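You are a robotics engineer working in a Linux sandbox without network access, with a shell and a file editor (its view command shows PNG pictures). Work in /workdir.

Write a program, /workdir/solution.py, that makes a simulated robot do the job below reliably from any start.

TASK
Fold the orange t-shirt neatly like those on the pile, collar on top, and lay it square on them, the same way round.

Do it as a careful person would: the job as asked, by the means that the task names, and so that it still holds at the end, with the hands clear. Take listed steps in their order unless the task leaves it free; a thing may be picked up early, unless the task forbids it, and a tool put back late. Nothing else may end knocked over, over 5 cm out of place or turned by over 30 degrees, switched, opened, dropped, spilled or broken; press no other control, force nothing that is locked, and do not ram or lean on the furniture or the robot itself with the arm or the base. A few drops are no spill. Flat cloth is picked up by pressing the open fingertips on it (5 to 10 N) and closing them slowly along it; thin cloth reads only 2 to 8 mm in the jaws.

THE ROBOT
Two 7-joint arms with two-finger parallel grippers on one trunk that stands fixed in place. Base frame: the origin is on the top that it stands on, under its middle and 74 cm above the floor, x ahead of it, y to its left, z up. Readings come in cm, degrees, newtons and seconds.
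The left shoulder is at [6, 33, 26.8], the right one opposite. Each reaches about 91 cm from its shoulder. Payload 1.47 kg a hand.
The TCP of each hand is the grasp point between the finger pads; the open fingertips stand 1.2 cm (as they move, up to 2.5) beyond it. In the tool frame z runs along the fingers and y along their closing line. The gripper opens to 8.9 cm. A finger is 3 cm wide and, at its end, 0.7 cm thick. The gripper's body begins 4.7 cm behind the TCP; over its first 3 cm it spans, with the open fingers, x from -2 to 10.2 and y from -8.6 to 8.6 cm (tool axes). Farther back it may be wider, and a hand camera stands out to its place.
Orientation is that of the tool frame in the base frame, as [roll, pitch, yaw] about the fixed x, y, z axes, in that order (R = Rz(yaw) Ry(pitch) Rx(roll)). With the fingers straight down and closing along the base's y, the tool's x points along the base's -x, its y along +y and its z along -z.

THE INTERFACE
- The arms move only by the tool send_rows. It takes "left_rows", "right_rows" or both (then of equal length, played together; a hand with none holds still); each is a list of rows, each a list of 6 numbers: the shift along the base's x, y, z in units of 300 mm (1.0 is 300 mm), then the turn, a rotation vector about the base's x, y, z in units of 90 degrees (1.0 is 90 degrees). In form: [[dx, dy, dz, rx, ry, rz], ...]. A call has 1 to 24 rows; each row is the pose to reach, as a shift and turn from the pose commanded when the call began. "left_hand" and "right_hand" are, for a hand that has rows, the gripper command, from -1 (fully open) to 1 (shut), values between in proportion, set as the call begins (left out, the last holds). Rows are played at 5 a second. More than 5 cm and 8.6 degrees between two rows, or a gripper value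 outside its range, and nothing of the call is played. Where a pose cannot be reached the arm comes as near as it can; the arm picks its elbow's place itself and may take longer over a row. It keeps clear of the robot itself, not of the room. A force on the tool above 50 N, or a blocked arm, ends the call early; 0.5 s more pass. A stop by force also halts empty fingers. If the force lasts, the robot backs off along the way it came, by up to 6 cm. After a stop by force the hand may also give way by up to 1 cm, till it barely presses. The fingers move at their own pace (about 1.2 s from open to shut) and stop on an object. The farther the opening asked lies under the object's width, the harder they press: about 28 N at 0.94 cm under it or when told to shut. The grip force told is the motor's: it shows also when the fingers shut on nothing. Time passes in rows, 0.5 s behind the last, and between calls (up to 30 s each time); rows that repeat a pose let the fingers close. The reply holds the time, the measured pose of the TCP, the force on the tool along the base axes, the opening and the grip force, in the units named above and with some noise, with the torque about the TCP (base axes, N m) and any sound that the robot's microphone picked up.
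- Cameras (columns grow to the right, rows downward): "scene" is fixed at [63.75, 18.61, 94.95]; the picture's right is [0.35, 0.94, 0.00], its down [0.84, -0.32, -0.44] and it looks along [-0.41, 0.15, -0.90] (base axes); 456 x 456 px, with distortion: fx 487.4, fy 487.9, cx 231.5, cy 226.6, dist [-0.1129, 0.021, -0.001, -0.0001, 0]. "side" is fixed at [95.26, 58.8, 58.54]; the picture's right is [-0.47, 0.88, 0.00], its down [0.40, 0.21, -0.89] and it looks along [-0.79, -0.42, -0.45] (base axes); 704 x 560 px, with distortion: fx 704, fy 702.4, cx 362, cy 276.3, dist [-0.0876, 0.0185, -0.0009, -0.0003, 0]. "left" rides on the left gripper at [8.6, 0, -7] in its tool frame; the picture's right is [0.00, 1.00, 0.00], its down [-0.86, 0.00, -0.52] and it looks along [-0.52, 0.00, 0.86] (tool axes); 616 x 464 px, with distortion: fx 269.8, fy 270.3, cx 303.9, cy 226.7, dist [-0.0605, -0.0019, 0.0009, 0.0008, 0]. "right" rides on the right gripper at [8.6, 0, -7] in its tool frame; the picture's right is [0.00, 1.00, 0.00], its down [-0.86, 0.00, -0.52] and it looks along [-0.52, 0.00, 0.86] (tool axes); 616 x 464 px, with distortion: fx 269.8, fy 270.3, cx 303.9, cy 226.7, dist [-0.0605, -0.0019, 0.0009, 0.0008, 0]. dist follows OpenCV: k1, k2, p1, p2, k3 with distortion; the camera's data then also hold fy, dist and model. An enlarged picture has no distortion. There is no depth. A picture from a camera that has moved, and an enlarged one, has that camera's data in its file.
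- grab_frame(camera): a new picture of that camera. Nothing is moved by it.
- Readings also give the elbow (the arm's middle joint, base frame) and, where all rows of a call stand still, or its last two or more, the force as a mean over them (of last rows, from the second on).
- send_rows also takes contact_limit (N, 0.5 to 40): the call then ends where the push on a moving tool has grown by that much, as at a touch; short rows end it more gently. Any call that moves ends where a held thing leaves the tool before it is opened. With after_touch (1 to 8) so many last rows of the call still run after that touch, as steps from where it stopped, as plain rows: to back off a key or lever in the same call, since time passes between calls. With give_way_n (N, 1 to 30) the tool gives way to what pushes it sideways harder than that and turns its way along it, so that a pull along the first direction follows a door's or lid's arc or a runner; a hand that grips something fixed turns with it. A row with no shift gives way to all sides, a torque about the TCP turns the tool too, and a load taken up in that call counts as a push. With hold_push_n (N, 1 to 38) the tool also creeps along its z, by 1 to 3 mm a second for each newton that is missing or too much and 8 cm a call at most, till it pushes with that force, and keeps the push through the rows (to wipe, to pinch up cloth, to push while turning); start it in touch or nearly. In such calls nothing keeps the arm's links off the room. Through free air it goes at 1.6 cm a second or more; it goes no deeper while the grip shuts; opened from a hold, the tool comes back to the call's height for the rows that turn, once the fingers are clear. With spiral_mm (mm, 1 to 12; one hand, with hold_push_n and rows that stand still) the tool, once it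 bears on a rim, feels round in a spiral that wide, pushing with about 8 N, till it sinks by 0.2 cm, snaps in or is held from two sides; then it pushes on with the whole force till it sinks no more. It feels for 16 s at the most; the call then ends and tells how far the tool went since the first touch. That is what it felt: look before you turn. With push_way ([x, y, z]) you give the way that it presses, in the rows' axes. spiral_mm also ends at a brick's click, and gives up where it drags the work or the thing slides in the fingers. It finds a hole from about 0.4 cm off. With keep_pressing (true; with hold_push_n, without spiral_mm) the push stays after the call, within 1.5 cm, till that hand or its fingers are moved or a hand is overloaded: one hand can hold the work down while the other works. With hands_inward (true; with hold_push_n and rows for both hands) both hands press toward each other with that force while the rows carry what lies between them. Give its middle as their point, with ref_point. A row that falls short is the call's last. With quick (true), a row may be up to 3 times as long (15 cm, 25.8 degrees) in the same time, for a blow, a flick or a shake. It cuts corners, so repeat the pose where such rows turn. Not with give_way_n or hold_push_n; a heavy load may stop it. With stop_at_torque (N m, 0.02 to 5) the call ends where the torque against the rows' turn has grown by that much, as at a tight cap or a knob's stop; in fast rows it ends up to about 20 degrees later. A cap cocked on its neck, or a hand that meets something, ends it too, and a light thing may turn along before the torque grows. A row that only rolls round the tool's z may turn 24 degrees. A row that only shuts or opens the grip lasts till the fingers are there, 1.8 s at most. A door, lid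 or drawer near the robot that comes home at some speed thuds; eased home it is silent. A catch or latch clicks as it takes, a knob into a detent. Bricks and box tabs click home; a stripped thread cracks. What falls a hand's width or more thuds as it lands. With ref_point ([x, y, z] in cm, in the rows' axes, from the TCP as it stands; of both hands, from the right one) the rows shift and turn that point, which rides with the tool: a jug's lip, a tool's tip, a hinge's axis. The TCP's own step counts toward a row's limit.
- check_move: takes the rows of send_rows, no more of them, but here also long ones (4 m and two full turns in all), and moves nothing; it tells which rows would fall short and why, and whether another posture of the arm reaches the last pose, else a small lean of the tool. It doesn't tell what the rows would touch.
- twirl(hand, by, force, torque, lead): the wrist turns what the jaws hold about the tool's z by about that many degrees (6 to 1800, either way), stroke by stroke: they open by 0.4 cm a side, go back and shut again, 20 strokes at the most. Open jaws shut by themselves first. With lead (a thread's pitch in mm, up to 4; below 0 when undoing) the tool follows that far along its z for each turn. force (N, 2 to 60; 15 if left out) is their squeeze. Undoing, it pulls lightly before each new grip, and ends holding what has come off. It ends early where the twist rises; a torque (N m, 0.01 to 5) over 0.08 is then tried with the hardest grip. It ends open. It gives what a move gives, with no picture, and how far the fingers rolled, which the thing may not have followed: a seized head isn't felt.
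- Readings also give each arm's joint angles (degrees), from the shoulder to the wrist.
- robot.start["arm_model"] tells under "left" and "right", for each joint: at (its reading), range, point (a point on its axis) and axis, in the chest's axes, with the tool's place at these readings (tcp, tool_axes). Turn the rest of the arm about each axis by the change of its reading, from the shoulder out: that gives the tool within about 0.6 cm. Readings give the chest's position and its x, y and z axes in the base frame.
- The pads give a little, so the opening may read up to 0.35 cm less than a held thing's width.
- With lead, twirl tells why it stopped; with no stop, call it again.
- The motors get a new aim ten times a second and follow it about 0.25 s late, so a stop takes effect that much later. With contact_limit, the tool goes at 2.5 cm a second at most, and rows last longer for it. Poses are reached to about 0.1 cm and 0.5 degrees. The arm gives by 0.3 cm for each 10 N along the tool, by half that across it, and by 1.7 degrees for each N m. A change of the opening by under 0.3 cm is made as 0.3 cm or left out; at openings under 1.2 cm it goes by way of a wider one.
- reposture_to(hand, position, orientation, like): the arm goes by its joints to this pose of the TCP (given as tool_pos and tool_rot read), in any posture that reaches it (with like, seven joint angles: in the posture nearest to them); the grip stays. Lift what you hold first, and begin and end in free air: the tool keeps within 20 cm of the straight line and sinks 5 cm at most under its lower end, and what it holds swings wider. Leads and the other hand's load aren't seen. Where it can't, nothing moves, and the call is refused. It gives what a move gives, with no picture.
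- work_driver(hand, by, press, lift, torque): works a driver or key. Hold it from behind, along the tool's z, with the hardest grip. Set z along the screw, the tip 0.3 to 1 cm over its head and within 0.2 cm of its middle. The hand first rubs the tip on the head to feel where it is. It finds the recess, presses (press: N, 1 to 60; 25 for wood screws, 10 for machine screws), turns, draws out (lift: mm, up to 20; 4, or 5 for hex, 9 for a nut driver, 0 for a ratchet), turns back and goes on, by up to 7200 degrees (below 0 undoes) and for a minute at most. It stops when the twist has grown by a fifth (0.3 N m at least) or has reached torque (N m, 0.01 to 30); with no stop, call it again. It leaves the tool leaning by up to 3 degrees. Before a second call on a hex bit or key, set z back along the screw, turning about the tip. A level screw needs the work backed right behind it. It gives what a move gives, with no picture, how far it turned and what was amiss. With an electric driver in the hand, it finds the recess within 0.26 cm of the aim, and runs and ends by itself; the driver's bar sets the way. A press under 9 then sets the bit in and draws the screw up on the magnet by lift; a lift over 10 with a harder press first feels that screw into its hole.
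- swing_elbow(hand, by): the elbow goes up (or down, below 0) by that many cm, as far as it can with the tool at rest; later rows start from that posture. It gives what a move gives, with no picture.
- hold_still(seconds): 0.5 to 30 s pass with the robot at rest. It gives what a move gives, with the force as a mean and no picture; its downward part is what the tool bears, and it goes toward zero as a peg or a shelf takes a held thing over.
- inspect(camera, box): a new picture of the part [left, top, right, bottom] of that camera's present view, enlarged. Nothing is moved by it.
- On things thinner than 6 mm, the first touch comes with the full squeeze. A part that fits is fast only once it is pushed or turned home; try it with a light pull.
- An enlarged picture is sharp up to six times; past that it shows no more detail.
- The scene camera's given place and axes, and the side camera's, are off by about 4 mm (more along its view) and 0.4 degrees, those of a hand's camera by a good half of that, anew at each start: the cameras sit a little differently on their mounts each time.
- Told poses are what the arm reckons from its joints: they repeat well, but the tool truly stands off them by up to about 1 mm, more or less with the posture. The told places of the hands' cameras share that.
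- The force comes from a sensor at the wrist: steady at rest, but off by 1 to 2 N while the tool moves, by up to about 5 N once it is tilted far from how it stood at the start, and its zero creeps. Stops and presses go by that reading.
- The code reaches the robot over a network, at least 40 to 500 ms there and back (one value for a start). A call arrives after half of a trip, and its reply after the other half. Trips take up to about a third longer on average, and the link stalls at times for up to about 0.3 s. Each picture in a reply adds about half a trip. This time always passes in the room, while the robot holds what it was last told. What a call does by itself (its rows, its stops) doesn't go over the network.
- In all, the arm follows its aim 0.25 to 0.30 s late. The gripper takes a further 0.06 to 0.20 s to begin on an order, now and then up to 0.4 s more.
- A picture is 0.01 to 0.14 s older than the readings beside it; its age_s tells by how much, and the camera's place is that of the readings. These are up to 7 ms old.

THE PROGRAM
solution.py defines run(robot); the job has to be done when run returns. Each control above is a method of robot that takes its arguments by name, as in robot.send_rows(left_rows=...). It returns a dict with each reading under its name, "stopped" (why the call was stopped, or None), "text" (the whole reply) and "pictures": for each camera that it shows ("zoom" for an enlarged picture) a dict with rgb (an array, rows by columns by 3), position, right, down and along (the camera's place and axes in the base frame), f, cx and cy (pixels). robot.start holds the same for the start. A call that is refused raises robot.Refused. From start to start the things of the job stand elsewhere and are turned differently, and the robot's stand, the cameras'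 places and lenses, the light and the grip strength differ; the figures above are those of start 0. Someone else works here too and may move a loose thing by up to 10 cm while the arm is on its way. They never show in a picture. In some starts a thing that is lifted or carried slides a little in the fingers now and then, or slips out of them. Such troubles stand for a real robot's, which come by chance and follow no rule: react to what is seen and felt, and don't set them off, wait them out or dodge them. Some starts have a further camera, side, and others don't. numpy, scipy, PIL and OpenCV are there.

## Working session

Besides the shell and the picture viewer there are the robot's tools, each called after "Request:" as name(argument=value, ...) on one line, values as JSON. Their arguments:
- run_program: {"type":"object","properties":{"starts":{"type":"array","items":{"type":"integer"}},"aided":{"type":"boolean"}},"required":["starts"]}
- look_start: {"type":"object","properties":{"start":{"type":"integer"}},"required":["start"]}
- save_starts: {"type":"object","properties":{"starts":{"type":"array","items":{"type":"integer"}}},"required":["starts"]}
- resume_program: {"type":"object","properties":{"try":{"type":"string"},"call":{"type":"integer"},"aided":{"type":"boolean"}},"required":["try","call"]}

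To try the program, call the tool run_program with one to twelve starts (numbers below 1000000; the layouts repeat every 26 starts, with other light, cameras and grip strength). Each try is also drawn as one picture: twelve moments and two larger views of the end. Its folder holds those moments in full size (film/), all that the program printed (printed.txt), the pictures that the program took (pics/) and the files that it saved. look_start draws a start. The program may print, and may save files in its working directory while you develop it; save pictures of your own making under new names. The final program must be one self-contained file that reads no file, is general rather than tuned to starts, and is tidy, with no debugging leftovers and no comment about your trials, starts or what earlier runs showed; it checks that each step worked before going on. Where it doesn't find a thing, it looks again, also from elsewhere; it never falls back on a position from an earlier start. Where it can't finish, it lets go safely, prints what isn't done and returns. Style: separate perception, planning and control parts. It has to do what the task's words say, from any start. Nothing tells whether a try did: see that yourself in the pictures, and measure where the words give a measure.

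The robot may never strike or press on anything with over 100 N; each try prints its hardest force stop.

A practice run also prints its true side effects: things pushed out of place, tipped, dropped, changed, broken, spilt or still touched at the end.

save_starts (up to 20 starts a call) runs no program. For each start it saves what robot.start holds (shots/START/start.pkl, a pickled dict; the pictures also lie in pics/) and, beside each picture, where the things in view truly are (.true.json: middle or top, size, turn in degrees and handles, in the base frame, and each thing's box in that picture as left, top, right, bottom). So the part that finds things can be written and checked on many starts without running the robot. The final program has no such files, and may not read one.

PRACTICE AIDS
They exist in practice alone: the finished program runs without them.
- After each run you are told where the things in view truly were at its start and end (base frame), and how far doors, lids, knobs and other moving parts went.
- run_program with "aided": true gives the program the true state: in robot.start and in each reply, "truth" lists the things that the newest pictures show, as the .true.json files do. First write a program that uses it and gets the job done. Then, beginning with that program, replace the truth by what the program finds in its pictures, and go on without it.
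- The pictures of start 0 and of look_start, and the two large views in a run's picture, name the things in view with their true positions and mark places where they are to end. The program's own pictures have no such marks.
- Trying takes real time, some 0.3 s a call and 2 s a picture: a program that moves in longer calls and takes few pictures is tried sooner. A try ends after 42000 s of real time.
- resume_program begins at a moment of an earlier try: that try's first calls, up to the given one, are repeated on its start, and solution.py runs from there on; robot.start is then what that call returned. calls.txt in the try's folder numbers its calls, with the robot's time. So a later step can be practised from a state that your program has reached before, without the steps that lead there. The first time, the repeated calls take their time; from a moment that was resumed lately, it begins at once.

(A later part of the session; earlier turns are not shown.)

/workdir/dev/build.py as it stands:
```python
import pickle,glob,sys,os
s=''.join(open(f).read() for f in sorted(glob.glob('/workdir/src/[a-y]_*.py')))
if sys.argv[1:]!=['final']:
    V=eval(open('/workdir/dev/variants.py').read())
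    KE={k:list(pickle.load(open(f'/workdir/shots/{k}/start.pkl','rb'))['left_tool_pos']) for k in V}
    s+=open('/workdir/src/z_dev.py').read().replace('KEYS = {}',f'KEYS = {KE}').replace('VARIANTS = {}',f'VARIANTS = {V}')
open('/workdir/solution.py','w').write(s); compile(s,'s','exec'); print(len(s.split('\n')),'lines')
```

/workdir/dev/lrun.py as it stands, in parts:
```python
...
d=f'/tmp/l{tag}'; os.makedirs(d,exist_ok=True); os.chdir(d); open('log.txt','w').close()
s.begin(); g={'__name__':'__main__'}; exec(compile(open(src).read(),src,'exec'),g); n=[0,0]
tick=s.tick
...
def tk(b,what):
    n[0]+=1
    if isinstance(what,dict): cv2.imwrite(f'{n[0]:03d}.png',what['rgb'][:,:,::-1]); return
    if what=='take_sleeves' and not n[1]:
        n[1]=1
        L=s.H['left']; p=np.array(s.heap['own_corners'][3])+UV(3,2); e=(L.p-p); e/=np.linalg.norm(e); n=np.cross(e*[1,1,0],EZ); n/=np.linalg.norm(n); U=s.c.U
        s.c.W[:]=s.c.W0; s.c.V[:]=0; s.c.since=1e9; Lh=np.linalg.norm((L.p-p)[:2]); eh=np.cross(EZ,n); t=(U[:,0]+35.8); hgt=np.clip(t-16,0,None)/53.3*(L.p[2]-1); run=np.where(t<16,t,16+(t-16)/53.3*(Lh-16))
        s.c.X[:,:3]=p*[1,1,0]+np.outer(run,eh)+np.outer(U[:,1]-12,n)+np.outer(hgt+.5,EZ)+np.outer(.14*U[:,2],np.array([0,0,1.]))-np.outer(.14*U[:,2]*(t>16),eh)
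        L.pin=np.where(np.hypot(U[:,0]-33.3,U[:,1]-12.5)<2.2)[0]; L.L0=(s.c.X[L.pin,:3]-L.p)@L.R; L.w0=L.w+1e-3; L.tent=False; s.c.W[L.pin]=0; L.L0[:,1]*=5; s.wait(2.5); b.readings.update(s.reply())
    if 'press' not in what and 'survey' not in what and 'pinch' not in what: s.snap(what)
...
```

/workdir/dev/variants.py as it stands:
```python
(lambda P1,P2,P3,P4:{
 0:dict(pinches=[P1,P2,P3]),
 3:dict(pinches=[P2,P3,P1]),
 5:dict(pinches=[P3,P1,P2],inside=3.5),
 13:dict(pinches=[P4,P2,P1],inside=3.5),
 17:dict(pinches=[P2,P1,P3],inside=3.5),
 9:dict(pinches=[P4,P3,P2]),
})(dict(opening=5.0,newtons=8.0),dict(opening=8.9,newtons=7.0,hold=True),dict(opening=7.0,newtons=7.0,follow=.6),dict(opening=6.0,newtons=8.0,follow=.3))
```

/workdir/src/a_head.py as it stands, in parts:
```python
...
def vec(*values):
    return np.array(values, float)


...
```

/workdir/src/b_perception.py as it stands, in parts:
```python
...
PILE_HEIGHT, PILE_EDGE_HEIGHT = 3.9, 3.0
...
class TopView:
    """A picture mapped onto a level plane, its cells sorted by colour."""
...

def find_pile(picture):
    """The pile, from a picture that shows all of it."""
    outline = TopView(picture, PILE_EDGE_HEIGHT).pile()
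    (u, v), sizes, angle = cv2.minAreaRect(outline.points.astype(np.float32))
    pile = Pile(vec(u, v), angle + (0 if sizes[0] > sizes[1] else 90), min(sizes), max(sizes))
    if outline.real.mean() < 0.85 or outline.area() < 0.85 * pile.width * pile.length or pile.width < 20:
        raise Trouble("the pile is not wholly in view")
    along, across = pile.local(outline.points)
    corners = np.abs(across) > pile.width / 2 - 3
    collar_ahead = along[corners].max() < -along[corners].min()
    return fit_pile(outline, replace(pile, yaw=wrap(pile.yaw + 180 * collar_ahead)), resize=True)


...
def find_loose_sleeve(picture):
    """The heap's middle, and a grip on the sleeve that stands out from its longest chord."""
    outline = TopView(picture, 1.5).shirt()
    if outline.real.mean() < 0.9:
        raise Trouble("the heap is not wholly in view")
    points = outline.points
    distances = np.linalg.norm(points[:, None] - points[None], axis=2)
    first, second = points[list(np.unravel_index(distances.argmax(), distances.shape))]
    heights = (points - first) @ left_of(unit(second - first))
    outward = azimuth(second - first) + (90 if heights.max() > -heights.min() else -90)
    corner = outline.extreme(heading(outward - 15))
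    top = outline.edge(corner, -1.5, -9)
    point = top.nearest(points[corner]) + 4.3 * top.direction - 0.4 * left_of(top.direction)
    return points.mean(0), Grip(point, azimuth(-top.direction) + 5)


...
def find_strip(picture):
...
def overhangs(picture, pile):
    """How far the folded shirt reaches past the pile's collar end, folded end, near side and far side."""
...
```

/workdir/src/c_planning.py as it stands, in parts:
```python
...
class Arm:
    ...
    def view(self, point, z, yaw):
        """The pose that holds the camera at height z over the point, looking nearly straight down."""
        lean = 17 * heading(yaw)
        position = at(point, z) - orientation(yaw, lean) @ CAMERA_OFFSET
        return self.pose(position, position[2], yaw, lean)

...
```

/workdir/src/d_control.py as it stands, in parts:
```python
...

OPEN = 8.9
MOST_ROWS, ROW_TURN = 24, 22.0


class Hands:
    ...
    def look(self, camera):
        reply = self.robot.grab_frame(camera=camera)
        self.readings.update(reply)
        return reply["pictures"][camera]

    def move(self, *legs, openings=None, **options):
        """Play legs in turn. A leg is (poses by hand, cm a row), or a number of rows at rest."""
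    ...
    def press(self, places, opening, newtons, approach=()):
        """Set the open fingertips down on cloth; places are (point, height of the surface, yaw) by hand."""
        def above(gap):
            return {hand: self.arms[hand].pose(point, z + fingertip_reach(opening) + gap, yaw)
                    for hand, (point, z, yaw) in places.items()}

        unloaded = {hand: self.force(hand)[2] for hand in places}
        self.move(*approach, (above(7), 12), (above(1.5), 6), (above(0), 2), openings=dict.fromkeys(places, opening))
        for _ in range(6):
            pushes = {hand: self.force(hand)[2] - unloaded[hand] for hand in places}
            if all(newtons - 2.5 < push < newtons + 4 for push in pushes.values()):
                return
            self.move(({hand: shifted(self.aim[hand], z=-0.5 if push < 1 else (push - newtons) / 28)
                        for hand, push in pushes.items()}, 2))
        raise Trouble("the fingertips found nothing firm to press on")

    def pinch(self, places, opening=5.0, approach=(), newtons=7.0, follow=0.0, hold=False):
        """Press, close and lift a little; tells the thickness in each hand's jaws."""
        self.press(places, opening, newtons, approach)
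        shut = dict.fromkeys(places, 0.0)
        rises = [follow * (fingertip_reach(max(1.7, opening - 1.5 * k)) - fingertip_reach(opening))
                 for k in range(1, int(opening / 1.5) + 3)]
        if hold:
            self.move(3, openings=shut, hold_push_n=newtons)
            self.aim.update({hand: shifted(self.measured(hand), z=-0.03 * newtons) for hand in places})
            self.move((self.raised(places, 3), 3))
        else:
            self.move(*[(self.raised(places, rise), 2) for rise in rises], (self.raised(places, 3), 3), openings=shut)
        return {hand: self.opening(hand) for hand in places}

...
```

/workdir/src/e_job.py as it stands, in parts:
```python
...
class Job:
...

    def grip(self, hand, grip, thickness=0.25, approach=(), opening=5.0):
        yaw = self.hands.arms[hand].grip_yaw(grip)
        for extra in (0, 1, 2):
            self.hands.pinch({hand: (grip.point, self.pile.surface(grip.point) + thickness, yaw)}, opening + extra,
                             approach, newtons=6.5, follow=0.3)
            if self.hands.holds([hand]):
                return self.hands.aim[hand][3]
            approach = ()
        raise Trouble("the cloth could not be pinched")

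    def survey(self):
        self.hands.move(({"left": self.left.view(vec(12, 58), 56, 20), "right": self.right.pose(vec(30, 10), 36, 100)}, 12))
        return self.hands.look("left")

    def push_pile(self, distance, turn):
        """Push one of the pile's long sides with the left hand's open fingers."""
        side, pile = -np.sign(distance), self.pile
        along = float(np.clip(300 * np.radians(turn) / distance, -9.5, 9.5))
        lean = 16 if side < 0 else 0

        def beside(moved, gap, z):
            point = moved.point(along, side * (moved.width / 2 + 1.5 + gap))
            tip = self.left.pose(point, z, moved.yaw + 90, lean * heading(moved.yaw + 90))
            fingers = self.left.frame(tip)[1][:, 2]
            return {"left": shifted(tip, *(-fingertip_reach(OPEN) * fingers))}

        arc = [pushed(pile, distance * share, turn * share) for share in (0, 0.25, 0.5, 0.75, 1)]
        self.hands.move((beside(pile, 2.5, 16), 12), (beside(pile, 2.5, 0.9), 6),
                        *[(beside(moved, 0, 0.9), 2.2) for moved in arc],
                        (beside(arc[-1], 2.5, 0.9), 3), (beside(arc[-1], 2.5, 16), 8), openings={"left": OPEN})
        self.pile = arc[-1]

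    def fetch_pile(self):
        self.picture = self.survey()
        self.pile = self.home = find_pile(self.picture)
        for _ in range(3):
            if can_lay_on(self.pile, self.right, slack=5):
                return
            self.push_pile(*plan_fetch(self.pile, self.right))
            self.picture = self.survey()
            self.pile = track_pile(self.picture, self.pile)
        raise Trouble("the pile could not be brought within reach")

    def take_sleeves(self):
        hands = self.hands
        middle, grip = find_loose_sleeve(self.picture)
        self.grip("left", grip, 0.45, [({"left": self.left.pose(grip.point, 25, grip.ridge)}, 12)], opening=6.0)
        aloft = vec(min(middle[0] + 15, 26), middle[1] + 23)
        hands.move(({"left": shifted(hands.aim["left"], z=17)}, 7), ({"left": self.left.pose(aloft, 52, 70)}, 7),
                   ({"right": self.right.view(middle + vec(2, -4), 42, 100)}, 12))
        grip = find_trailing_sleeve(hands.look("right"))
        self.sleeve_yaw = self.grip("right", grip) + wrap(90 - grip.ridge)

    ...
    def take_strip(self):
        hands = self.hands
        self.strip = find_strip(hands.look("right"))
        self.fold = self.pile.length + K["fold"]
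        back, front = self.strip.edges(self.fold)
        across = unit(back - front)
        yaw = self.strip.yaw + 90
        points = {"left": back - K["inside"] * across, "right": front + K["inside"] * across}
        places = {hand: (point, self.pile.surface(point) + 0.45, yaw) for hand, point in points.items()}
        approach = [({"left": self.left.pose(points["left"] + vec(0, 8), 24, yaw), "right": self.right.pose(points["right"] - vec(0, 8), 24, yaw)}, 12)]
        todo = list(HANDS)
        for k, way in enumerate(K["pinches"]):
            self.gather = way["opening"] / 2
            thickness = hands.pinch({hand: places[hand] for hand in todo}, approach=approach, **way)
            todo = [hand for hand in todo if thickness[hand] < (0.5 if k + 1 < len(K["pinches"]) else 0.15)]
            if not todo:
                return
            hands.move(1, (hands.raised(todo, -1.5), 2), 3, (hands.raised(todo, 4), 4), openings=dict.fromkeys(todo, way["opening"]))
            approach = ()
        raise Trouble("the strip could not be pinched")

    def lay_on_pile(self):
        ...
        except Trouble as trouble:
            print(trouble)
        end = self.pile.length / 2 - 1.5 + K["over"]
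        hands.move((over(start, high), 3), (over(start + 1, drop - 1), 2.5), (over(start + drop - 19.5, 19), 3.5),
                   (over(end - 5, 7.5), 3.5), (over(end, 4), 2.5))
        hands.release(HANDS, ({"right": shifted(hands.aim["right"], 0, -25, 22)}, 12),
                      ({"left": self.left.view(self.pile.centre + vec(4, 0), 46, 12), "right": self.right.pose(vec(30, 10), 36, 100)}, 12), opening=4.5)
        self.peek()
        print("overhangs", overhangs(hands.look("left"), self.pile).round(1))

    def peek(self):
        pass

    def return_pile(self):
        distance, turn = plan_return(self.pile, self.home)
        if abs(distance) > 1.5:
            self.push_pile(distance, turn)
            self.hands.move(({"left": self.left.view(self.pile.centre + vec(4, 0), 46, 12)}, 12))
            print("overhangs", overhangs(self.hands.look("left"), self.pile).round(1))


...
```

```bash
cd /workdir; sed -i 's/; n=\[0,0\]/; N=[0,0]/; s/    n\[0\]+=1/    N[0]+=1/; s/{n\[0\]:03d}/{N[0]:03d}/; s/not n\[1\]/not N[1]/; s/        n\[1\]=1/        N[1]=1/' dev/lrun.py; sed -i 's/4.3 \* top.direction - 0.4 \*/3.4 * top.direction - 0.2 */' src/b_perception.py; python3 dev/build.py; (timeout 550 python3 dev/lrun.py 17 c=1.5 > /tmp/o17 2>&1 & timeout 550 python3 dev/lrun.py 9 c=1.5 > /tmp/o9 2>&1; wait); cat /tmp/o17 /tmp/o9 | cut -c1-200; cut -c1-190 /tmp/l17/log.txt
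```

```text
814 lines
  ! t=79.3 arms 2.0 [1 5]
overhangs [-0.3  4.7  2.3  4.1]
  ! t=89.2 left short [-8. 63.  2.] 0.8 1.3 [-174.   -5.  147.  162.   -9.   -3.   18.]
overhangs [-2.1  8.8 12.8 -9.4]
17 t 97 {'x': (np.float64(-12.3), np.float64(-6.1)), 'y': (np.float64(-9.8), np.float64(-2.0)), 'size': (30.9, 42.5), 'ang': 14.6, 'fill': np.float64(0.861), 'neck': [-16.2, 13.7, 3.2], 'top': 13.5}
Not done: the pile is not wholly in view
9 t 4 {'x': (np.float64(-44.7), np.float64(-41.9)), 'y': (np.float64(13.4), np.float64(11.4)), 'size': (26.6, 36.0), 'ang': -28.7, 'fill': np.float64(0.747), 'neck': [-34.0, 18.0, 0.1], 'top': 15.5}
Traceback (most recent call last):
  File "/workdir/dev/lrun.py", line 42, in <module>
    print(tag,'t',round(s.t),s.score()); pickle.dump(s.c.X,open('X.pk','wb')); sheet([cv2.resize(f,None,fx=.72,fy=.72,interpolation=cv2.INTER_AREA) for f in s.film],f'/workdir/out/l{tag}.png',cols)
                                                                               ~~~~~^^^^^^^^^^^^^^^^^^^^^^^^^^^^^^^^^^^^^^^^^^^^^^^^^^^^^^^^^^^^^^^^^^^^^^^^^^^^^^^^^^^^^^^^^^^^^^^^^^^^^^^^^^^^^^^^^
  File "/workdir/dev/world.py", line 193, in sheet
    cv2.imwrite(f,np.vstack([np.hstack(ims[i:i+cols]) for i in range(0,len(ims),cols)])[:,:,::-1])
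                  ~~~~~~~~~^^^^^^^^^^^^^^^^^^^^^^^^^^^^^^^^^^^^^^^^^^^^^^^^^^^^^^^^^^^^
ValueError: need at least one array to concatenate
variant 17 {'hem': 9.5, 'shoulder': 7.7, 'reversal': 31.0, 'inside': 3.5, 'fold': 2.4, 'pinches': [{'opening': 8.9, 'newtons': 7.0, 'hold': True}, {'opening': 5.0, 'newtons': 8.0}, {'opening
t=2.7 fetch_pile/survey | l [4.7,56.4,43.1] L14 off0.0 F[0.0,0.0,0.0] w8.9 el-23 | r [29.4,15.5,34.3] L0 off0.0 F[0.0,0.0,0.0] w8.9 el26 
t=3.8 fetch_pile/survey | l [6.2,55.9,46.8] L17 off0.0 F[0.0,0.0,0.0] w8.9 el-24 | r [30.0,10.0,36.0] L0 off0.0 F[0.0,0.0,0.0] w8.9 el24 
   look left  own [[9.8,26.7,0.1],[16.4,34.8,3.9],[28.2,46.0,0.1],[14.7,39.0,0.1]] neck [7.2,47.9,0.1] top 15.5 top [1.6,80.6] -12
   > find_pile Pile [1.5, 80.8] -12.0 29.7x38.0
   > plan_fetch -17 24
t=9.5 fetch_pile/push_pile | l [-9.7,80.8,9.6] L0 off0.0 F[0.0,0.0,0.0] w8.9 el-12 
t=10.4 fetch_pile/push_pile | l [-9.7,80.8,17.2] L0 off0.0 F[0.0,0.0,0.0] w8.9 el-13 
t=11.9 fetch_pile/survey | l [6.2,55.9,46.8] L17 off0.0 F[0.0,0.0,0.0] w8.9 el-27 | r [30.0,10.0,36.0] L0 off0.0 F[0.0,0.0,0.0] w8.9 el24 
   look left  own [[9.8,26.7,0.1],[16.5,34.7,3.9],[28.1,46.1,0.1],[14.8,39.0,0.1]] neck [7.4,47.4,0.1] top 15.5 top [1.6,65.5] 11
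   > track_pile Pile [1.5, 65.6] 11.2 29.7x38.0
t=14.2 take_sleeves/grip/pinch/press | l [27.4,48.0,2.6] L0 off0.0 F[0.0,0.0,0.0] w6.0 el-4 
t=15.1 take_sleeves/grip/pinch/press | l [27.4,48.0,2.0] L0 off0.0 F[0.0,0.0,11.4] w6.0 el-3 
t=16.0 take_sleeves/grip/pinch/press | l [27.4,48.0,2.2] L0 off0.0 F[0.0,0.0,7.1] w6.0 el-4 
t=18.1 take_sleeves/grip/pinch | l [27.4,48.0,5.2] L0 off0.0 F[0.0,0.0,0.0] w0.6 el-5 
t=23.5 take_sleeves | l [26.0,63.2,52.0] L20 off0.0 F[0.0,0.0,0.0] w0.6 el-10 | r [15.1,30.1,32.8] L17 off0.0 F[0.0,0.0,0.0] w8.9 el26 
   look right  own [[44.8,57.7,-24.4],[40.8,65.1,-2.1],[26.5,64.3,53.4],[9.5,37.1,0.1]] neck [13.1,64.3,20.7] top 53.4 top [1.6,65.5] 11
t=25.4 take_sleeves/grip/pinch/press | r [10.4,40.1,2.6] L0 off0.0 F[0.0,0.0,3.6] w5.0 el26 
t=26.3 take_sleeves/grip/pinch/press | r [10.4,40.1,2.4] L0 off0.0 F[0.0,0.0,6.4] w5.0 el26 
t=28.2 take_sleeves/grip/pinch | r [10.4,40.1,5.4] L0 off0.0 F[0.0,0.0,0.0] w0.6 el26 
t=33.7 spread_hem | l [-9.8,71.9,27.2] L0 off0.0 F[0.0,0.0,0.0] w0.6 el-19 | r [5.7,14.0,27.2] L15 off0.0 F[0.0,0.0,0.0] w0.6 el22 
t=35.0 spread_hem | l [-11.5,71.4,14.0] L0 off0.0 F[0.0,0.0,0.0] w0.6 el-18 | r [4.0,13.5,14.0] L17 off0.0 F[0.0,0.0,0.0] w0.6 el23 
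t=37.5 spread_hem/release | l [17.8,38.0,30.8] L17 off0.0 F[0.0,0.0,0.0] w6.0 el-29 
   look left  own [[30.5,26.7,0.1],[21.2,72.4,1.0],[-6.6,72.1,9.7],[6.2,11.7,13.1]] neck [-10.7,41.8,2.7] top 14.6 top [1.6,65.5] 11
   > find_hem Grip [26.9, 35.9] 9
t=39.2 spread_hem/grip/pinch/press | l [26.9,35.9,2.6] L0 off0.0 F[0.0,0.0,3.6] w5.0 el-5 
t=40.1 spread_hem/grip/pinch/press | l [26.9,35.9,2.4] L0 off0.0 F[0.0,0.0,6.4] w5.0 el-5 
t=42.0 spread_hem/grip/pinch | l [26.9,35.9,5.4] L0 off0.0 F[0.0,0.0,0.0] w0.6 el-7 
t=47.5 spread_shoulder | l [17.7,68.0,22.3] L0 off0.0 F[0.0,0.0,0.0] w0.6 el-10 | r [17.7,15.0,19.3] L8 off0.0 F[0.0,0.0,0.0] w0.6 el20 
t=49.4 spread_shoulder | l [35.0,68.0,7.0] L0 off0.0 F[0.0,0.0,0.0] w0.6 el2 | r [35.0,15.0,4.0] L0 off0.0 F[0.0,0.0,0.0] w0.6 el29 
t=51.3 spread_shoulder/release | r [18.1,15.9,28.8] L17 off0.0 F[0.0,0.0,0.0] w5.0 el15 
   look right  own [[33.7,69.2,1.6],[11.1,72.8,7.0],[9.1,41.6,0.1],[37.6,16.5,-1.1]] neck [3.2,20.0,2.8] top 12.4 top [1.6,65.5] 11
   > find_shoulder Grip [19.0, 14.6] 77
t=53.0 spread_shoulder/grip/pinch/press | r [19.0,14.6,2.6] L0 off0.0 F[0.0,0.0,3.6] w5.0 el19 
t=53.9 spread_shoulder/grip/pinch/press | r [19.0,14.6,2.4] L0 off0.0 F[0.0,0.0,6.4] w5.0 el19 
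t=55.8 spread_shoulder/grip/pinch | r [19.0,14.6,5.4] L0 off0.0 F[0.0,0.0,0.0] w0.6 el21 
t=61.3 tuck_sides | l [4.5,70.5,33.7] L0 off0.0 F[0.0,0.0,0.0] w0.6 el-16 | r [4.5,9.5,31.0] L28 off0.0 F[0.0,0.0,0.0] w0.6 el16 
t=64.4 tuck_sides | l [32.0,70.5,5.9] L0 off0.0 F[0.0,0.0,0.0] w0.6 el1 | r [33.0,9.5,3.2] L0 off0.0 F[0.0,0.0,0.0] w0.6 el22 
t=66.7 tuck_sides/release | l [20.0,47.8,40.8] L17 off0.0 F[0.0,0.0,0.0] w4.5 el-20 | r [20.0,20.8,38.8] L17 off0.0 F[0.0,0.0,0.0] w4.5 el12 
   look right  own [[28.4,70.5,0.1],[13.6,65.8,4.1],[16.3,23.5,0.1],[16.3,18.2,0.1]] neck [18.2,10.0,0.1] top 11.1 top [1.6,65.5] 11
   > find_strip Strip yaw 90.0 collar 8.5 len 41.3 [[[5.5, 16.5], [35.7, 16.5]], [[5.7, 28.5], [35.7, 28.5]], [[5.1, 44.5], [36.0, 44.5]]][30.2, 30.0, 30.9]
t=69.4 take_strip/pinch/press | l [8.8,48.9,1.7] L0 off0.0 F[0.0,0.0,3.6] w8.9 el-13 | r [32.5,48.9,1.7] L0 off0.0 F[0.0,0.0,3.6] w8.9 el38 
t=70.3 take_strip/pinch/press | l [8.8,48.9,1.5] L0 off0.0 F[0.0,0.0,6.8] w8.9 el-13 | r [32.5,48.9,1.5] L0 off0.0 F[0.0,0.0,6.8] w8.9 el38 
t=71.6 take_strip/pinch | l [8.8,48.9,1.5] L0 off0.0 F[0.0,0.0,38.9] w1.06 el-13 | r [32.5,48.9,1.5] L0 off0.0 F[0.0,0.0,38.9] w1.06 el38 
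t=72.5 take_strip/pinch | l [8.8,48.9,4.5] L0 off0.2 F[0.0,0.0,0.0] w0.6 el-15 | r [32.5,48.9,4.5] L0 off0.2 F[0.0,0.0,0.0] w0.6 el38 
t=75.6 lay_on_pile | l [8.8,29.9,45.0] L0 off0.2 F[0.0,0.0,0.0] w0.6 el-29 | r [32.5,29.9,45.0] L0 off0.2 F[0.0,0.0,0.0] w0.6 el35 
t=80.3 lay_on_pile | l [-19.4,73.3,45.0] L0 off0.2 F[0.0,0.0,0.0] w0.6 el-18 | r [-14.9,50.5,45.0] L57 off0.2 F[0.0,0.0,0.0] w0.6 el21 
   look left  own [[-11.0,61.3,30.6],[-16.0,71.3,33.1],[-12.2,71.4,19.9],[-24.7,55.7,16.4]] neck [-26.6,58.4,10.0] top 49.2 top [1.6,65.5] 11
   > track_pile Pile [2.0, 65.4] 11.0 29.7x38.0
t=85.4 lay_on_pile | l [16.9,80.2,8.1] L0 off0.2 F[0.0,0.0,0.0] w0.6 el0 | r [21.4,57.4,8.1] L18 off0.2 F[0.0,0.0,0.0] w0.6 el32 
t=88.5 lay_on_pile/release | l [-0.0,64.1,37.0] L17 off0.2 F[0.0,0.0,0.0] w4.5 el-29 | r [30.0,10.0,36.2] L0 off0.2 F[0.0,0.0,0.0] w4.5 el12 
   look left  own [[18.8,62.2,7.5],[13.5,75.9,6.7],[-5.3,72.5,4.3],[-9.9,62.1,6.7]] neck [-15.3,65.8,5.5] top 12.1 top [1.6,65.5] 11
   > overhangs [-0.3, 4.7, 2.3, 4.1]
   > plan_return 15.4 -23.1
t=94.6 return_pile/push_pile | l [-9.5,63.5,9.8] L16 off0.2 F[0.0,0.0,0.0] w8.9 el-25 
t=95.5 return_pile/push_pile | l [-9.6,63.5,17.3] L16 off0.2 F[0.0,0.0,0.0] w8.9 el-30 
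t=97.0 return_pile | l [0.1,79.4,37.0] L17 off0.2 F[0.0,0.0,0.0] w8.9 el-24 
   look left  own [[18.5,61.2,6.5],[13.7,75.7,6.7],[-5.1,72.3,4.1],[-10.0,61.9,2.2]] neck [-15.5,66.0,3.2] top 13.5 top [1.8,78.2] -15
   > overhangs [-2.1, 8.8, 12.8, -9.4]
real 68
```

```bash
cd /workdir; python3 - <<'E'
import re
s=open('src/d_control.py').read()
s=s.replace("(above(0), 2), openings=","(above(-GIVE * newtons), 2),\n                  openings=").replace("z=-0.03 * newtons","z=-GIVE * newtons").replace("OPEN = 8.9\n","OPEN = 8.9\nGIVE = 0.03\n")
open('src/d_control.py','w').write(s)
s=open('src/b_perception.py').read()
s=s.replace('''def find_pile(picture):''','''def glimpse(mask_name, picture):
    """The middle of whatever shows of the "shirt" or the "pile"."""
    points = getattr(TopView(picture, PILE_EDGE_HEIGHT), mask_name)().points
    return (points.min(0) + points.max(0)) / 2


def find_pile(picture):''')
open('src/b_perception.py','w').write(s)
s=open('src/e_job.py').read()
s=s.replace("thickness=0.25","thickness=0.2").replace("self.left.view(vec(12, 58), 56, 20)","self.left.view(vec(11, 60), 58, 8)")
s=s.replace('''    def push_pile(''','''    def find(self, thing, finder):
        """Apply a finder to the newest survey picture, looking again from above the thing if that fails."""
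        for offset in (vec(3, 0), vec(-2, 4), None):
            try:
                return finder(self.picture)
            except Trouble:
                if offset is None:
                    raise
                self.hands.move(({"left": self.left.view(np.maximum(glimpse(thing, self.picture) + offset, (8 if thing == "pile" else 14, 20)), 54, 8)}, 12))
                self.picture = self.hands.look("left")

    def push_pile(''')
s=s.replace("find_pile(self.picture)",'self.find("pile", find_pile)').replace("find_loose_sleeve(self.picture)",'self.find("shirt", find_loose_sleeve)')
open('src/e_job.py','w').write(s)
E
python3 dev/build.py; (timeout 550 python3 dev/lrun.py 13 c=1.5 > /tmp/o17 2>&1 & timeout 550 python3 dev/lrun.py 9 c=1.5 > /tmp/o9 2>&1; wait); cat /tmp/o17 /tmp/o9 | cut -c1-200; grep -h ">" /tmp/l13/log.txt /tmp/l9/log.txt | cut -c1-150
```

```text
833 lines
Not done: the folded shirt is not wholly in view
13 t 86 {'x': (np.float64(-0.5), np.float64(8.3)), 'y': (np.float64(-2.2), np.float64(1.0)), 'size': (36.9, 39.9), 'ang': -2.2, 'fill': np.float64(0.843), 'neck': [4.6, 18.2, 3.9], 'top': 13.0}
  ! t=69.8 arms 1.1 [6 6]
  ! t=76.0 arms 1.0 [6 6]
overhangs [ 2.3  3.8 -1.1  1.2]
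overhangs [ 2.4  3.6  1.1 -0.7]
9 t 97 {'x': (np.float64(1.1), np.float64(1.5)), 'y': (np.float64(-3.2), np.float64(0.4)), 'size': (28.1, 40.8), 'ang': -2.3, 'fill': np.float64(0.873), 'neck': [5.1, 17.0, 4.0], 'top': 12.0}
   > find_pile Pile [1.6, 77.4] 14.0 29.7x38.0
   > plan_fetch -10 3
   > track_pile Pile [3.9, 69.4] 16.4 29.7x38.0
   > find_hem Grip [25.7, 36.2] 11
   > find_shoulder Grip [19.0, 14.7] 73
   > find_strip Strip yaw 89.4 collar 8.4 len 41.7 [[[5.5, 16.4], [35.5, 16.1]], [[5.5, 28.4], [35.0, 28.1]], [[6.0, 44.4], [35.2, 44.1]]][30.0, 29.5,
   > track_pile Pile [4.4, 69.2] 16.8 29.7x38.0
   > overhangs FAILED the folded shirt is not wholly in view
   > find_pile Pile [11.3, 80.8] 17.0 29.8x38.1
   > plan_fetch -11 -6
   > track_pile Pile [13.5, 71.7] 11.3 29.8x38.1
   > find_hem Grip [26.2, 36.8] 12
   > find_shoulder Grip [19.3, 14.5] 79
   > find_strip Strip yaw 93.5 collar 7.0 len 42.1 [[[11.2, 15.7], [36.3, 17.3]], [[9.5, 27.7], [36.1, 29.3]], [[8.1, 43.6], [35.8, 45.3]]][25.2, 26.7
   > track_pile Pile [13.8, 71.5] 11.0 29.8x38.1
   > overhangs [2.3, 3.8, -1.1, 1.2]
   > plan_return 9.6 6.0
   > overhangs [2.4, 3.6, 1.1, -0.7]
```

View /workdir/out/l9.png

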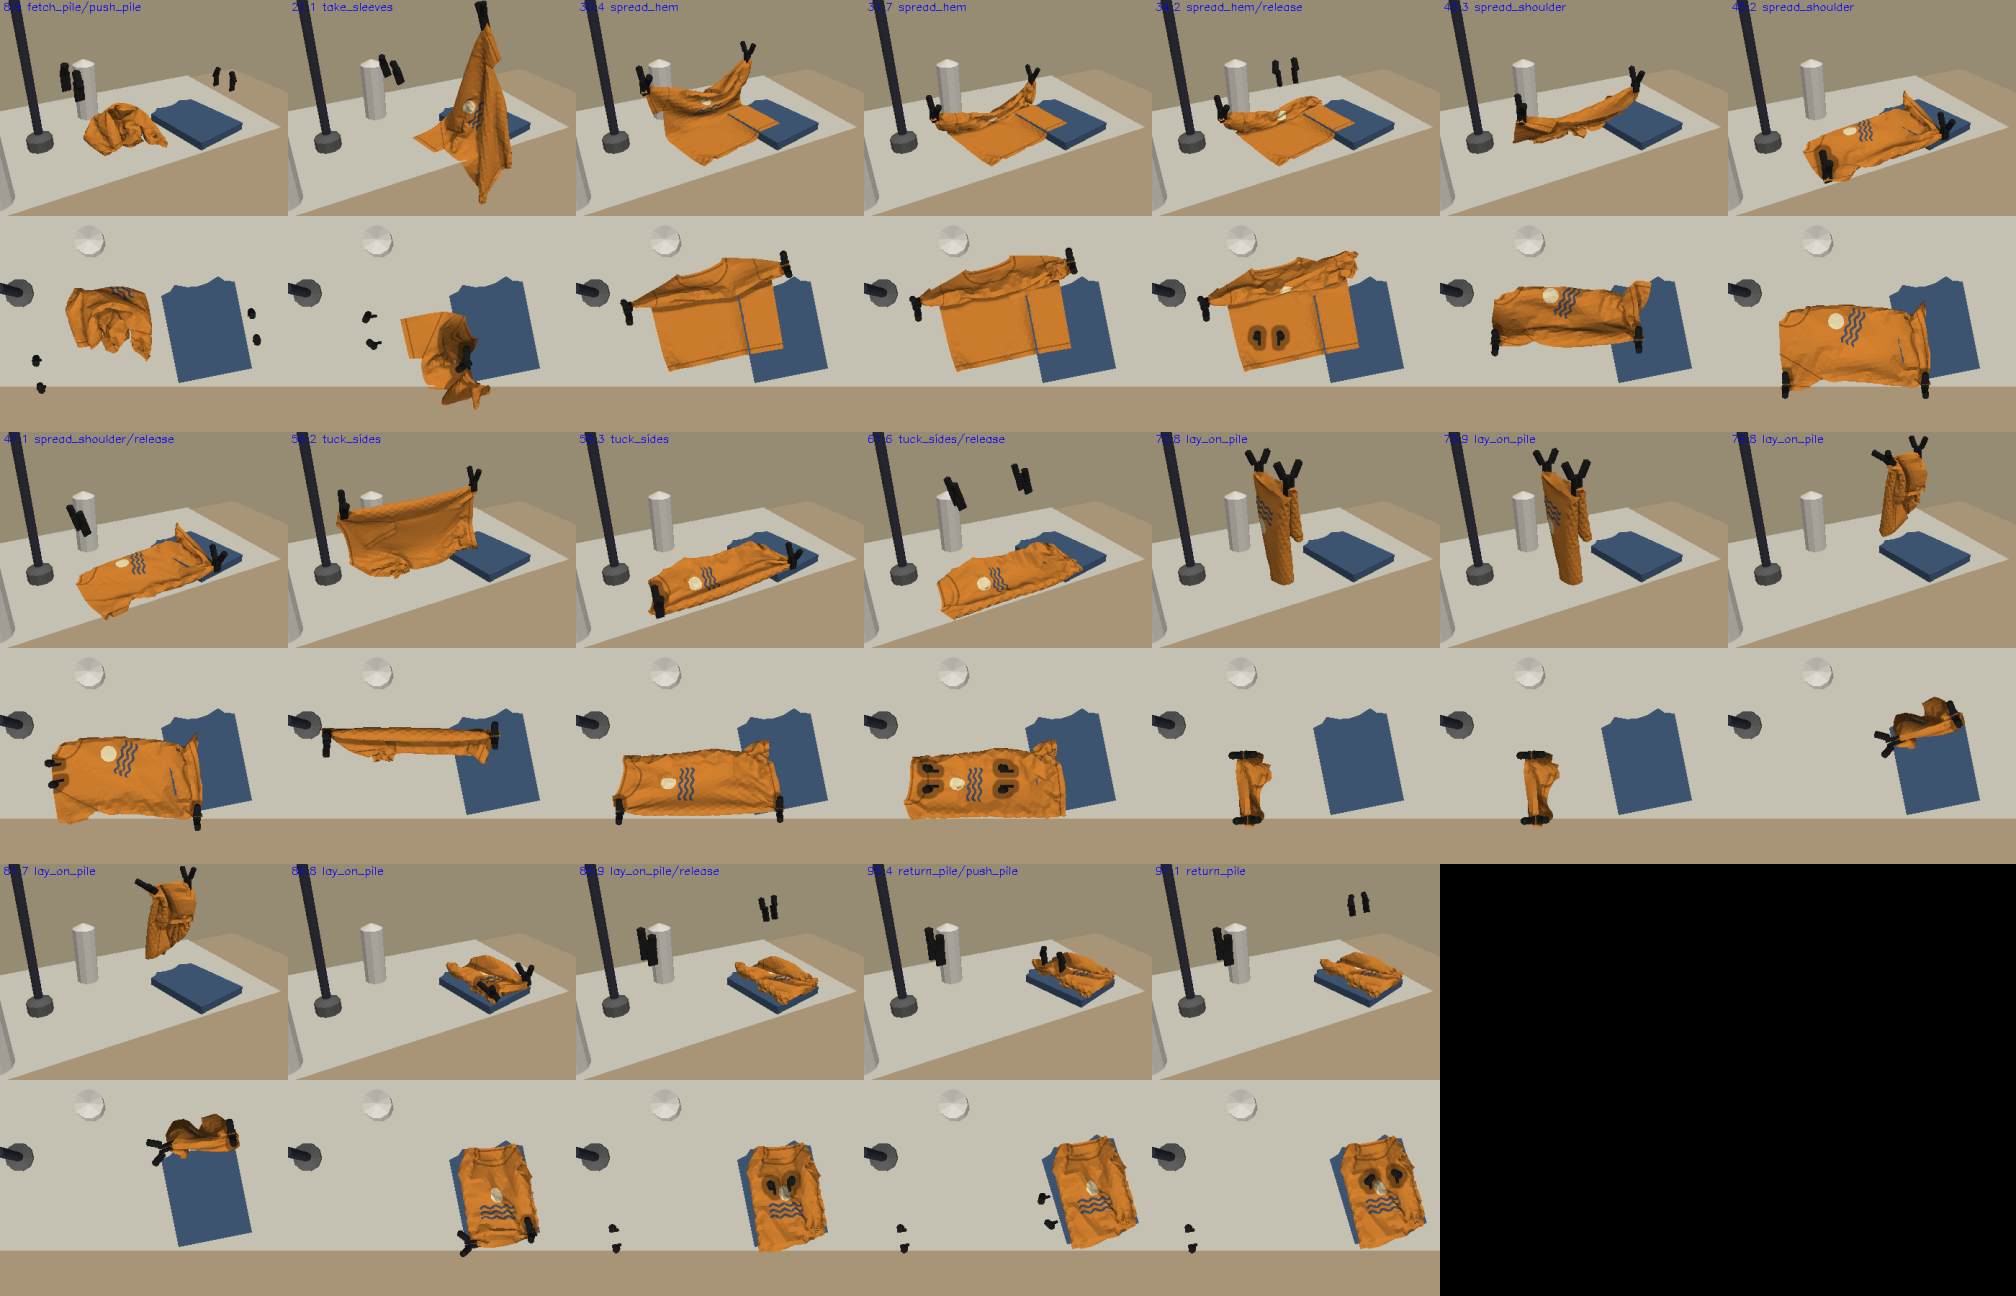

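```bash
cd /workdir; python3 - <<'E'
s=open('src/e_job.py').read()
s=s.replace('''        print("overhangs", overhangs(hands.look("left"), self.pile).round(1))
''','''        self.report()
''').replace('''            print("overhangs", overhangs(self.hands.look("left"), self.pile).round(1))
''','''            self.report()
''').replace('''    def peek(self):''','''    def report(self):
        try:
            print("overhangs", overhangs(self.hands.look("left"), self.pile).round(1))
        except Trouble as trouble:
            print(trouble)

    def peek(self):''')
s=s.replace('''        self.strip = find_strip(hands.look("right"))
''','''        hands.look("left")
        self.strip = find_strip(hands.look("right"))
''')
open('src/e_job.py','w').write(s)
E
python3 dev/build.py
```

```text
840 lines
```

Request:
run_program(starts=[0,3,5,13,17,9], aided=true)

```text
start 0: the program ran to its end; ended at 21 s after 9 calls; force stops 0; side effects: ts pile was pushed out of place; picture: runs/010_start0/film.png
truly, at the start (base frame, cm): orange t-shirt middle [34.5, 21.6, 2.8], its own corners (two of the hem, then the upper outer ends) [[44.0, 19.1, 0.1], [38.3, 29.2, 1.8], [48.1, 15.4, 0.1], [20.0, 16.0, 0.1]], the middle of its top edge [33.9, 37.6, 1.3], 18% lying open; folded t-shirt middle [63.4, 52.5, 2.9], turned 47.0 degrees; folded t-shirt middle [62.5, 54.2, 0.9], turned 44.0 degrees
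truly, at the end (base frame, cm): orange t-shirt middle [34.5, 21.6, 2.7], its own corners (two of the hem, then the upper outer ends) [[44.0, 19.1, 0.1], [38.2, 28.8, 1.9], [48.1, 15.4, 0.1], [20.0, 16.0, 0.1]], the middle of its top edge [33.9, 36.5, 1.3], 17% lying open; folded t-shirt middle [54.6, 42.3, 0.9], turned 58.0 degrees; folded t-shirt middle [55.4, 44.9, 2.9], turned 68.0 degrees
Not done: a move ended early (stopped in row 7 (left hand): the held thing left the tool; the commanded pose is now the measured one)

start 3: the program ran to its end; ended at 131 s after 52 calls; force stops 0; side effects: none; picture: runs/010_start3/film.png
truly, at the start (base frame, cm): orange t-shirt middle [36.3, 16.6, 2.8], its own corners (two of the hem, then the upper outer ends) [[45.6, 19.6, 0.1], [35.3, 25.0, 1.8], [51.0, 18.7, 0.1], [27.1, 4.0, 0.1]], the middle of its top edge [27.1, 29.7, 1.3], 18% lying open; folded t-shirt middle [60.8, 46.6, 2.9], turned 36.0 degrees; folded t-shirt middle [60.5, 48.4, 0.9], turned 34.0 degrees
truly, at the end (base frame, cm): orange t-shirt middle [63.4, 45.6, 5.4], its own corners (two of the hem, then the upper outer ends) [[44.6, 43.2, 0.9], [67.0, 63.2, 3.6], [59.6, 54.0, 5.1], [54.5, 50.8, 5.4]], the middle of its top edge [55.0, 62.4, 4.1], 30% lying open; folded t-shirt middle [61.0, 45.6, 2.9], turned 37.0 degrees; folded t-shirt middle [60.5, 47.4, 0.9], turned 35.0 degrees
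overhangs [1.2 1.1 3.1 5.5]
overhangs [0.7 1.4 1.5 5.5]

start 5: the program ran to its end; ended at 100 s after 39 calls; force stops 1, the hardest at 78 N; side effects: ts shirt is still touched; picture: runs/010_start5/film.png
truly, at the start (base frame, cm): orange t-shirt middle [34.0, 15.5, 2.8], its own corners (two of the hem, then the upper outer ends) [[43.0, 11.5, 0.1], [39.0, 22.4, 1.8], [46.4, 7.2, 0.1], [18.8, 12.3, 0.1]], the middle of its top edge [36.0, 31.4, 1.3], 18% lying open; folded t-shirt middle [57.4, 43.3, 2.9], turned 53.0 degrees; folded t-shirt middle [56.1, 44.2, 0.9], turned 50.0 degrees
truly, at the end (base frame, cm): orange t-shirt middle [31.9, 6.5, 7.6], its own corners (two of the hem, then the upper outer ends) [[43.4, 11.3, 0.2], [38.6, 20.0, 0.2], [33.3, -0.2, 0.1], [24.1, 6.2, 1.3]], the middle of its top edge [22.7, -7.7, 0.2], 23% lying open; folded t-shirt middle [55.9, 40.7, 2.9], turned 59.0 degrees; folded t-shirt middle [55.1, 41.6, 0.9], turned 56.0 degrees
Not done: a move ended early (stopped in row 14 (left hand): the force on the tool passed its limit at 78 N (the readings are from after the stop) (hand on the other arm); the commanded pose is now the measured one)

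start 13: the program ran to its end; ended at 58 s after 23 calls; force stops 0; side effects: ts pile was pushed out of place; ts shirt is still touched; picture: runs/010_start13/film.png
truly, at the start (base frame, cm): orange t-shirt middle [32.2, 28.9, 2.8], its own corners (two of the hem, then the upper outer ends) [[41.9, 30.5, 0.1], [32.6, 37.4, 1.8], [47.2, 28.7, 0.1], [21.3, 17.9, 0.1]], the middle of its top edge [25.2, 43.3, 1.3], 18% lying open; folded t-shirt middle [55.8, 53.5, 2.9], turned 59.0 degrees; folded t-shirt middle [54.7, 54.5, 0.9], turned 56.0 degrees
truly, at the end (base frame, cm): orange t-shirt middle [41.6, 17.9, 2.1], its own corners (two of the hem, then the upper outer ends) [[71.5, 26.3, 0.2], [53.1, 48.6, 4.1], [28.7, 27.5, 0.4], [35.8, -16.4, 1.1]], the middle of its top edge [13.7, 8.1, 0.6], 52% lying open; folded t-shirt middle [51.3, 44.1, 2.9], turned 64.0 degrees; folded t-shirt middle [50.5, 45.4, 0.9], turned 62.0 degrees
Not done: the shoulder does not lie straight

start 17: the program ran to its end; ended at 25 s after 14 calls; force stops 0; side effects: ts pile was pushed out of place; ts shirt is still touched; picture: runs/010_start17/film.png
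truly, at the start (base frame, cm): orange t-shirt middle [36.9, 19.9, 2.8], its own corners (two of the hem, then the upper outer ends) [[46.3, 17.2, 0.1], [40.8, 27.4, 1.8], [50.4, 13.4, 0.1], [22.3, 14.5, 0.1]], the middle of its top edge [36.6, 35.9, 1.3], 18% lying open; folded t-shirt middle [58.1, 55.9, 2.9], turned 33.0 degrees; folded t-shirt middle [57.7, 57.4, 0.9], turned 30.0 degrees
truly, at the end (base frame, cm): orange t-shirt middle [60.7, 24.4, 22.0], its own corners (two of the hem, then the upper outer ends) [[46.4, 17.5, 0.2], [59.4, 18.5, 0.2], [67.6, 27.2, 25.6], [56.8, 30.5, 8.3]], the middle of its top edge [69.3, 29.3, 40.6], 10% lying open
Not done: no cuff lies at the shirt's near end

start 9: the program ran to its end; ended at 85 s after 35 calls; force stops 1, the hardest at 83 N; side effects: ts pile was pushed out of place; ts shirt is still touched; picture: runs/010_start9/film.png
truly, at the start (base frame, cm): orange t-shirt middle [33.9, 18.4, 2.8], its own corners (two of the hem, then the upper outer ends) [[43.8, 18.8, 0.1], [35.3, 26.8, 1.8], [48.7, 16.4, 0.1], [21.7, 8.8, 0.1]], the middle of its top edge [28.7, 33.6, 1.3], 18% lying open; folded t-shirt middle [64.9, 49.1, 2.9], turned 62.0 degrees; folded t-shirt middle [64.0, 50.4, 0.9], turned 59.0 degrees
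truly, at the end (base frame, cm): orange t-shirt middle [30.6, 6.9, 8.4], its own corners (two of the hem, then the upper outer ends) [[42.9, 12.4, 0.2], [36.9, 20.4, 0.2], [32.0, 7.8, 0.1], [23.6, 6.9, 0.6]], the middle of its top edge [20.4, -5.2, 0.2], 22% lying open
Not done: a move ended early (stopped in row 15 (left hand): the force on the tool passed its limit at 83 N (the readings are from after the stop) (hand on the other arm); the commanded pose is now the measured one)
```

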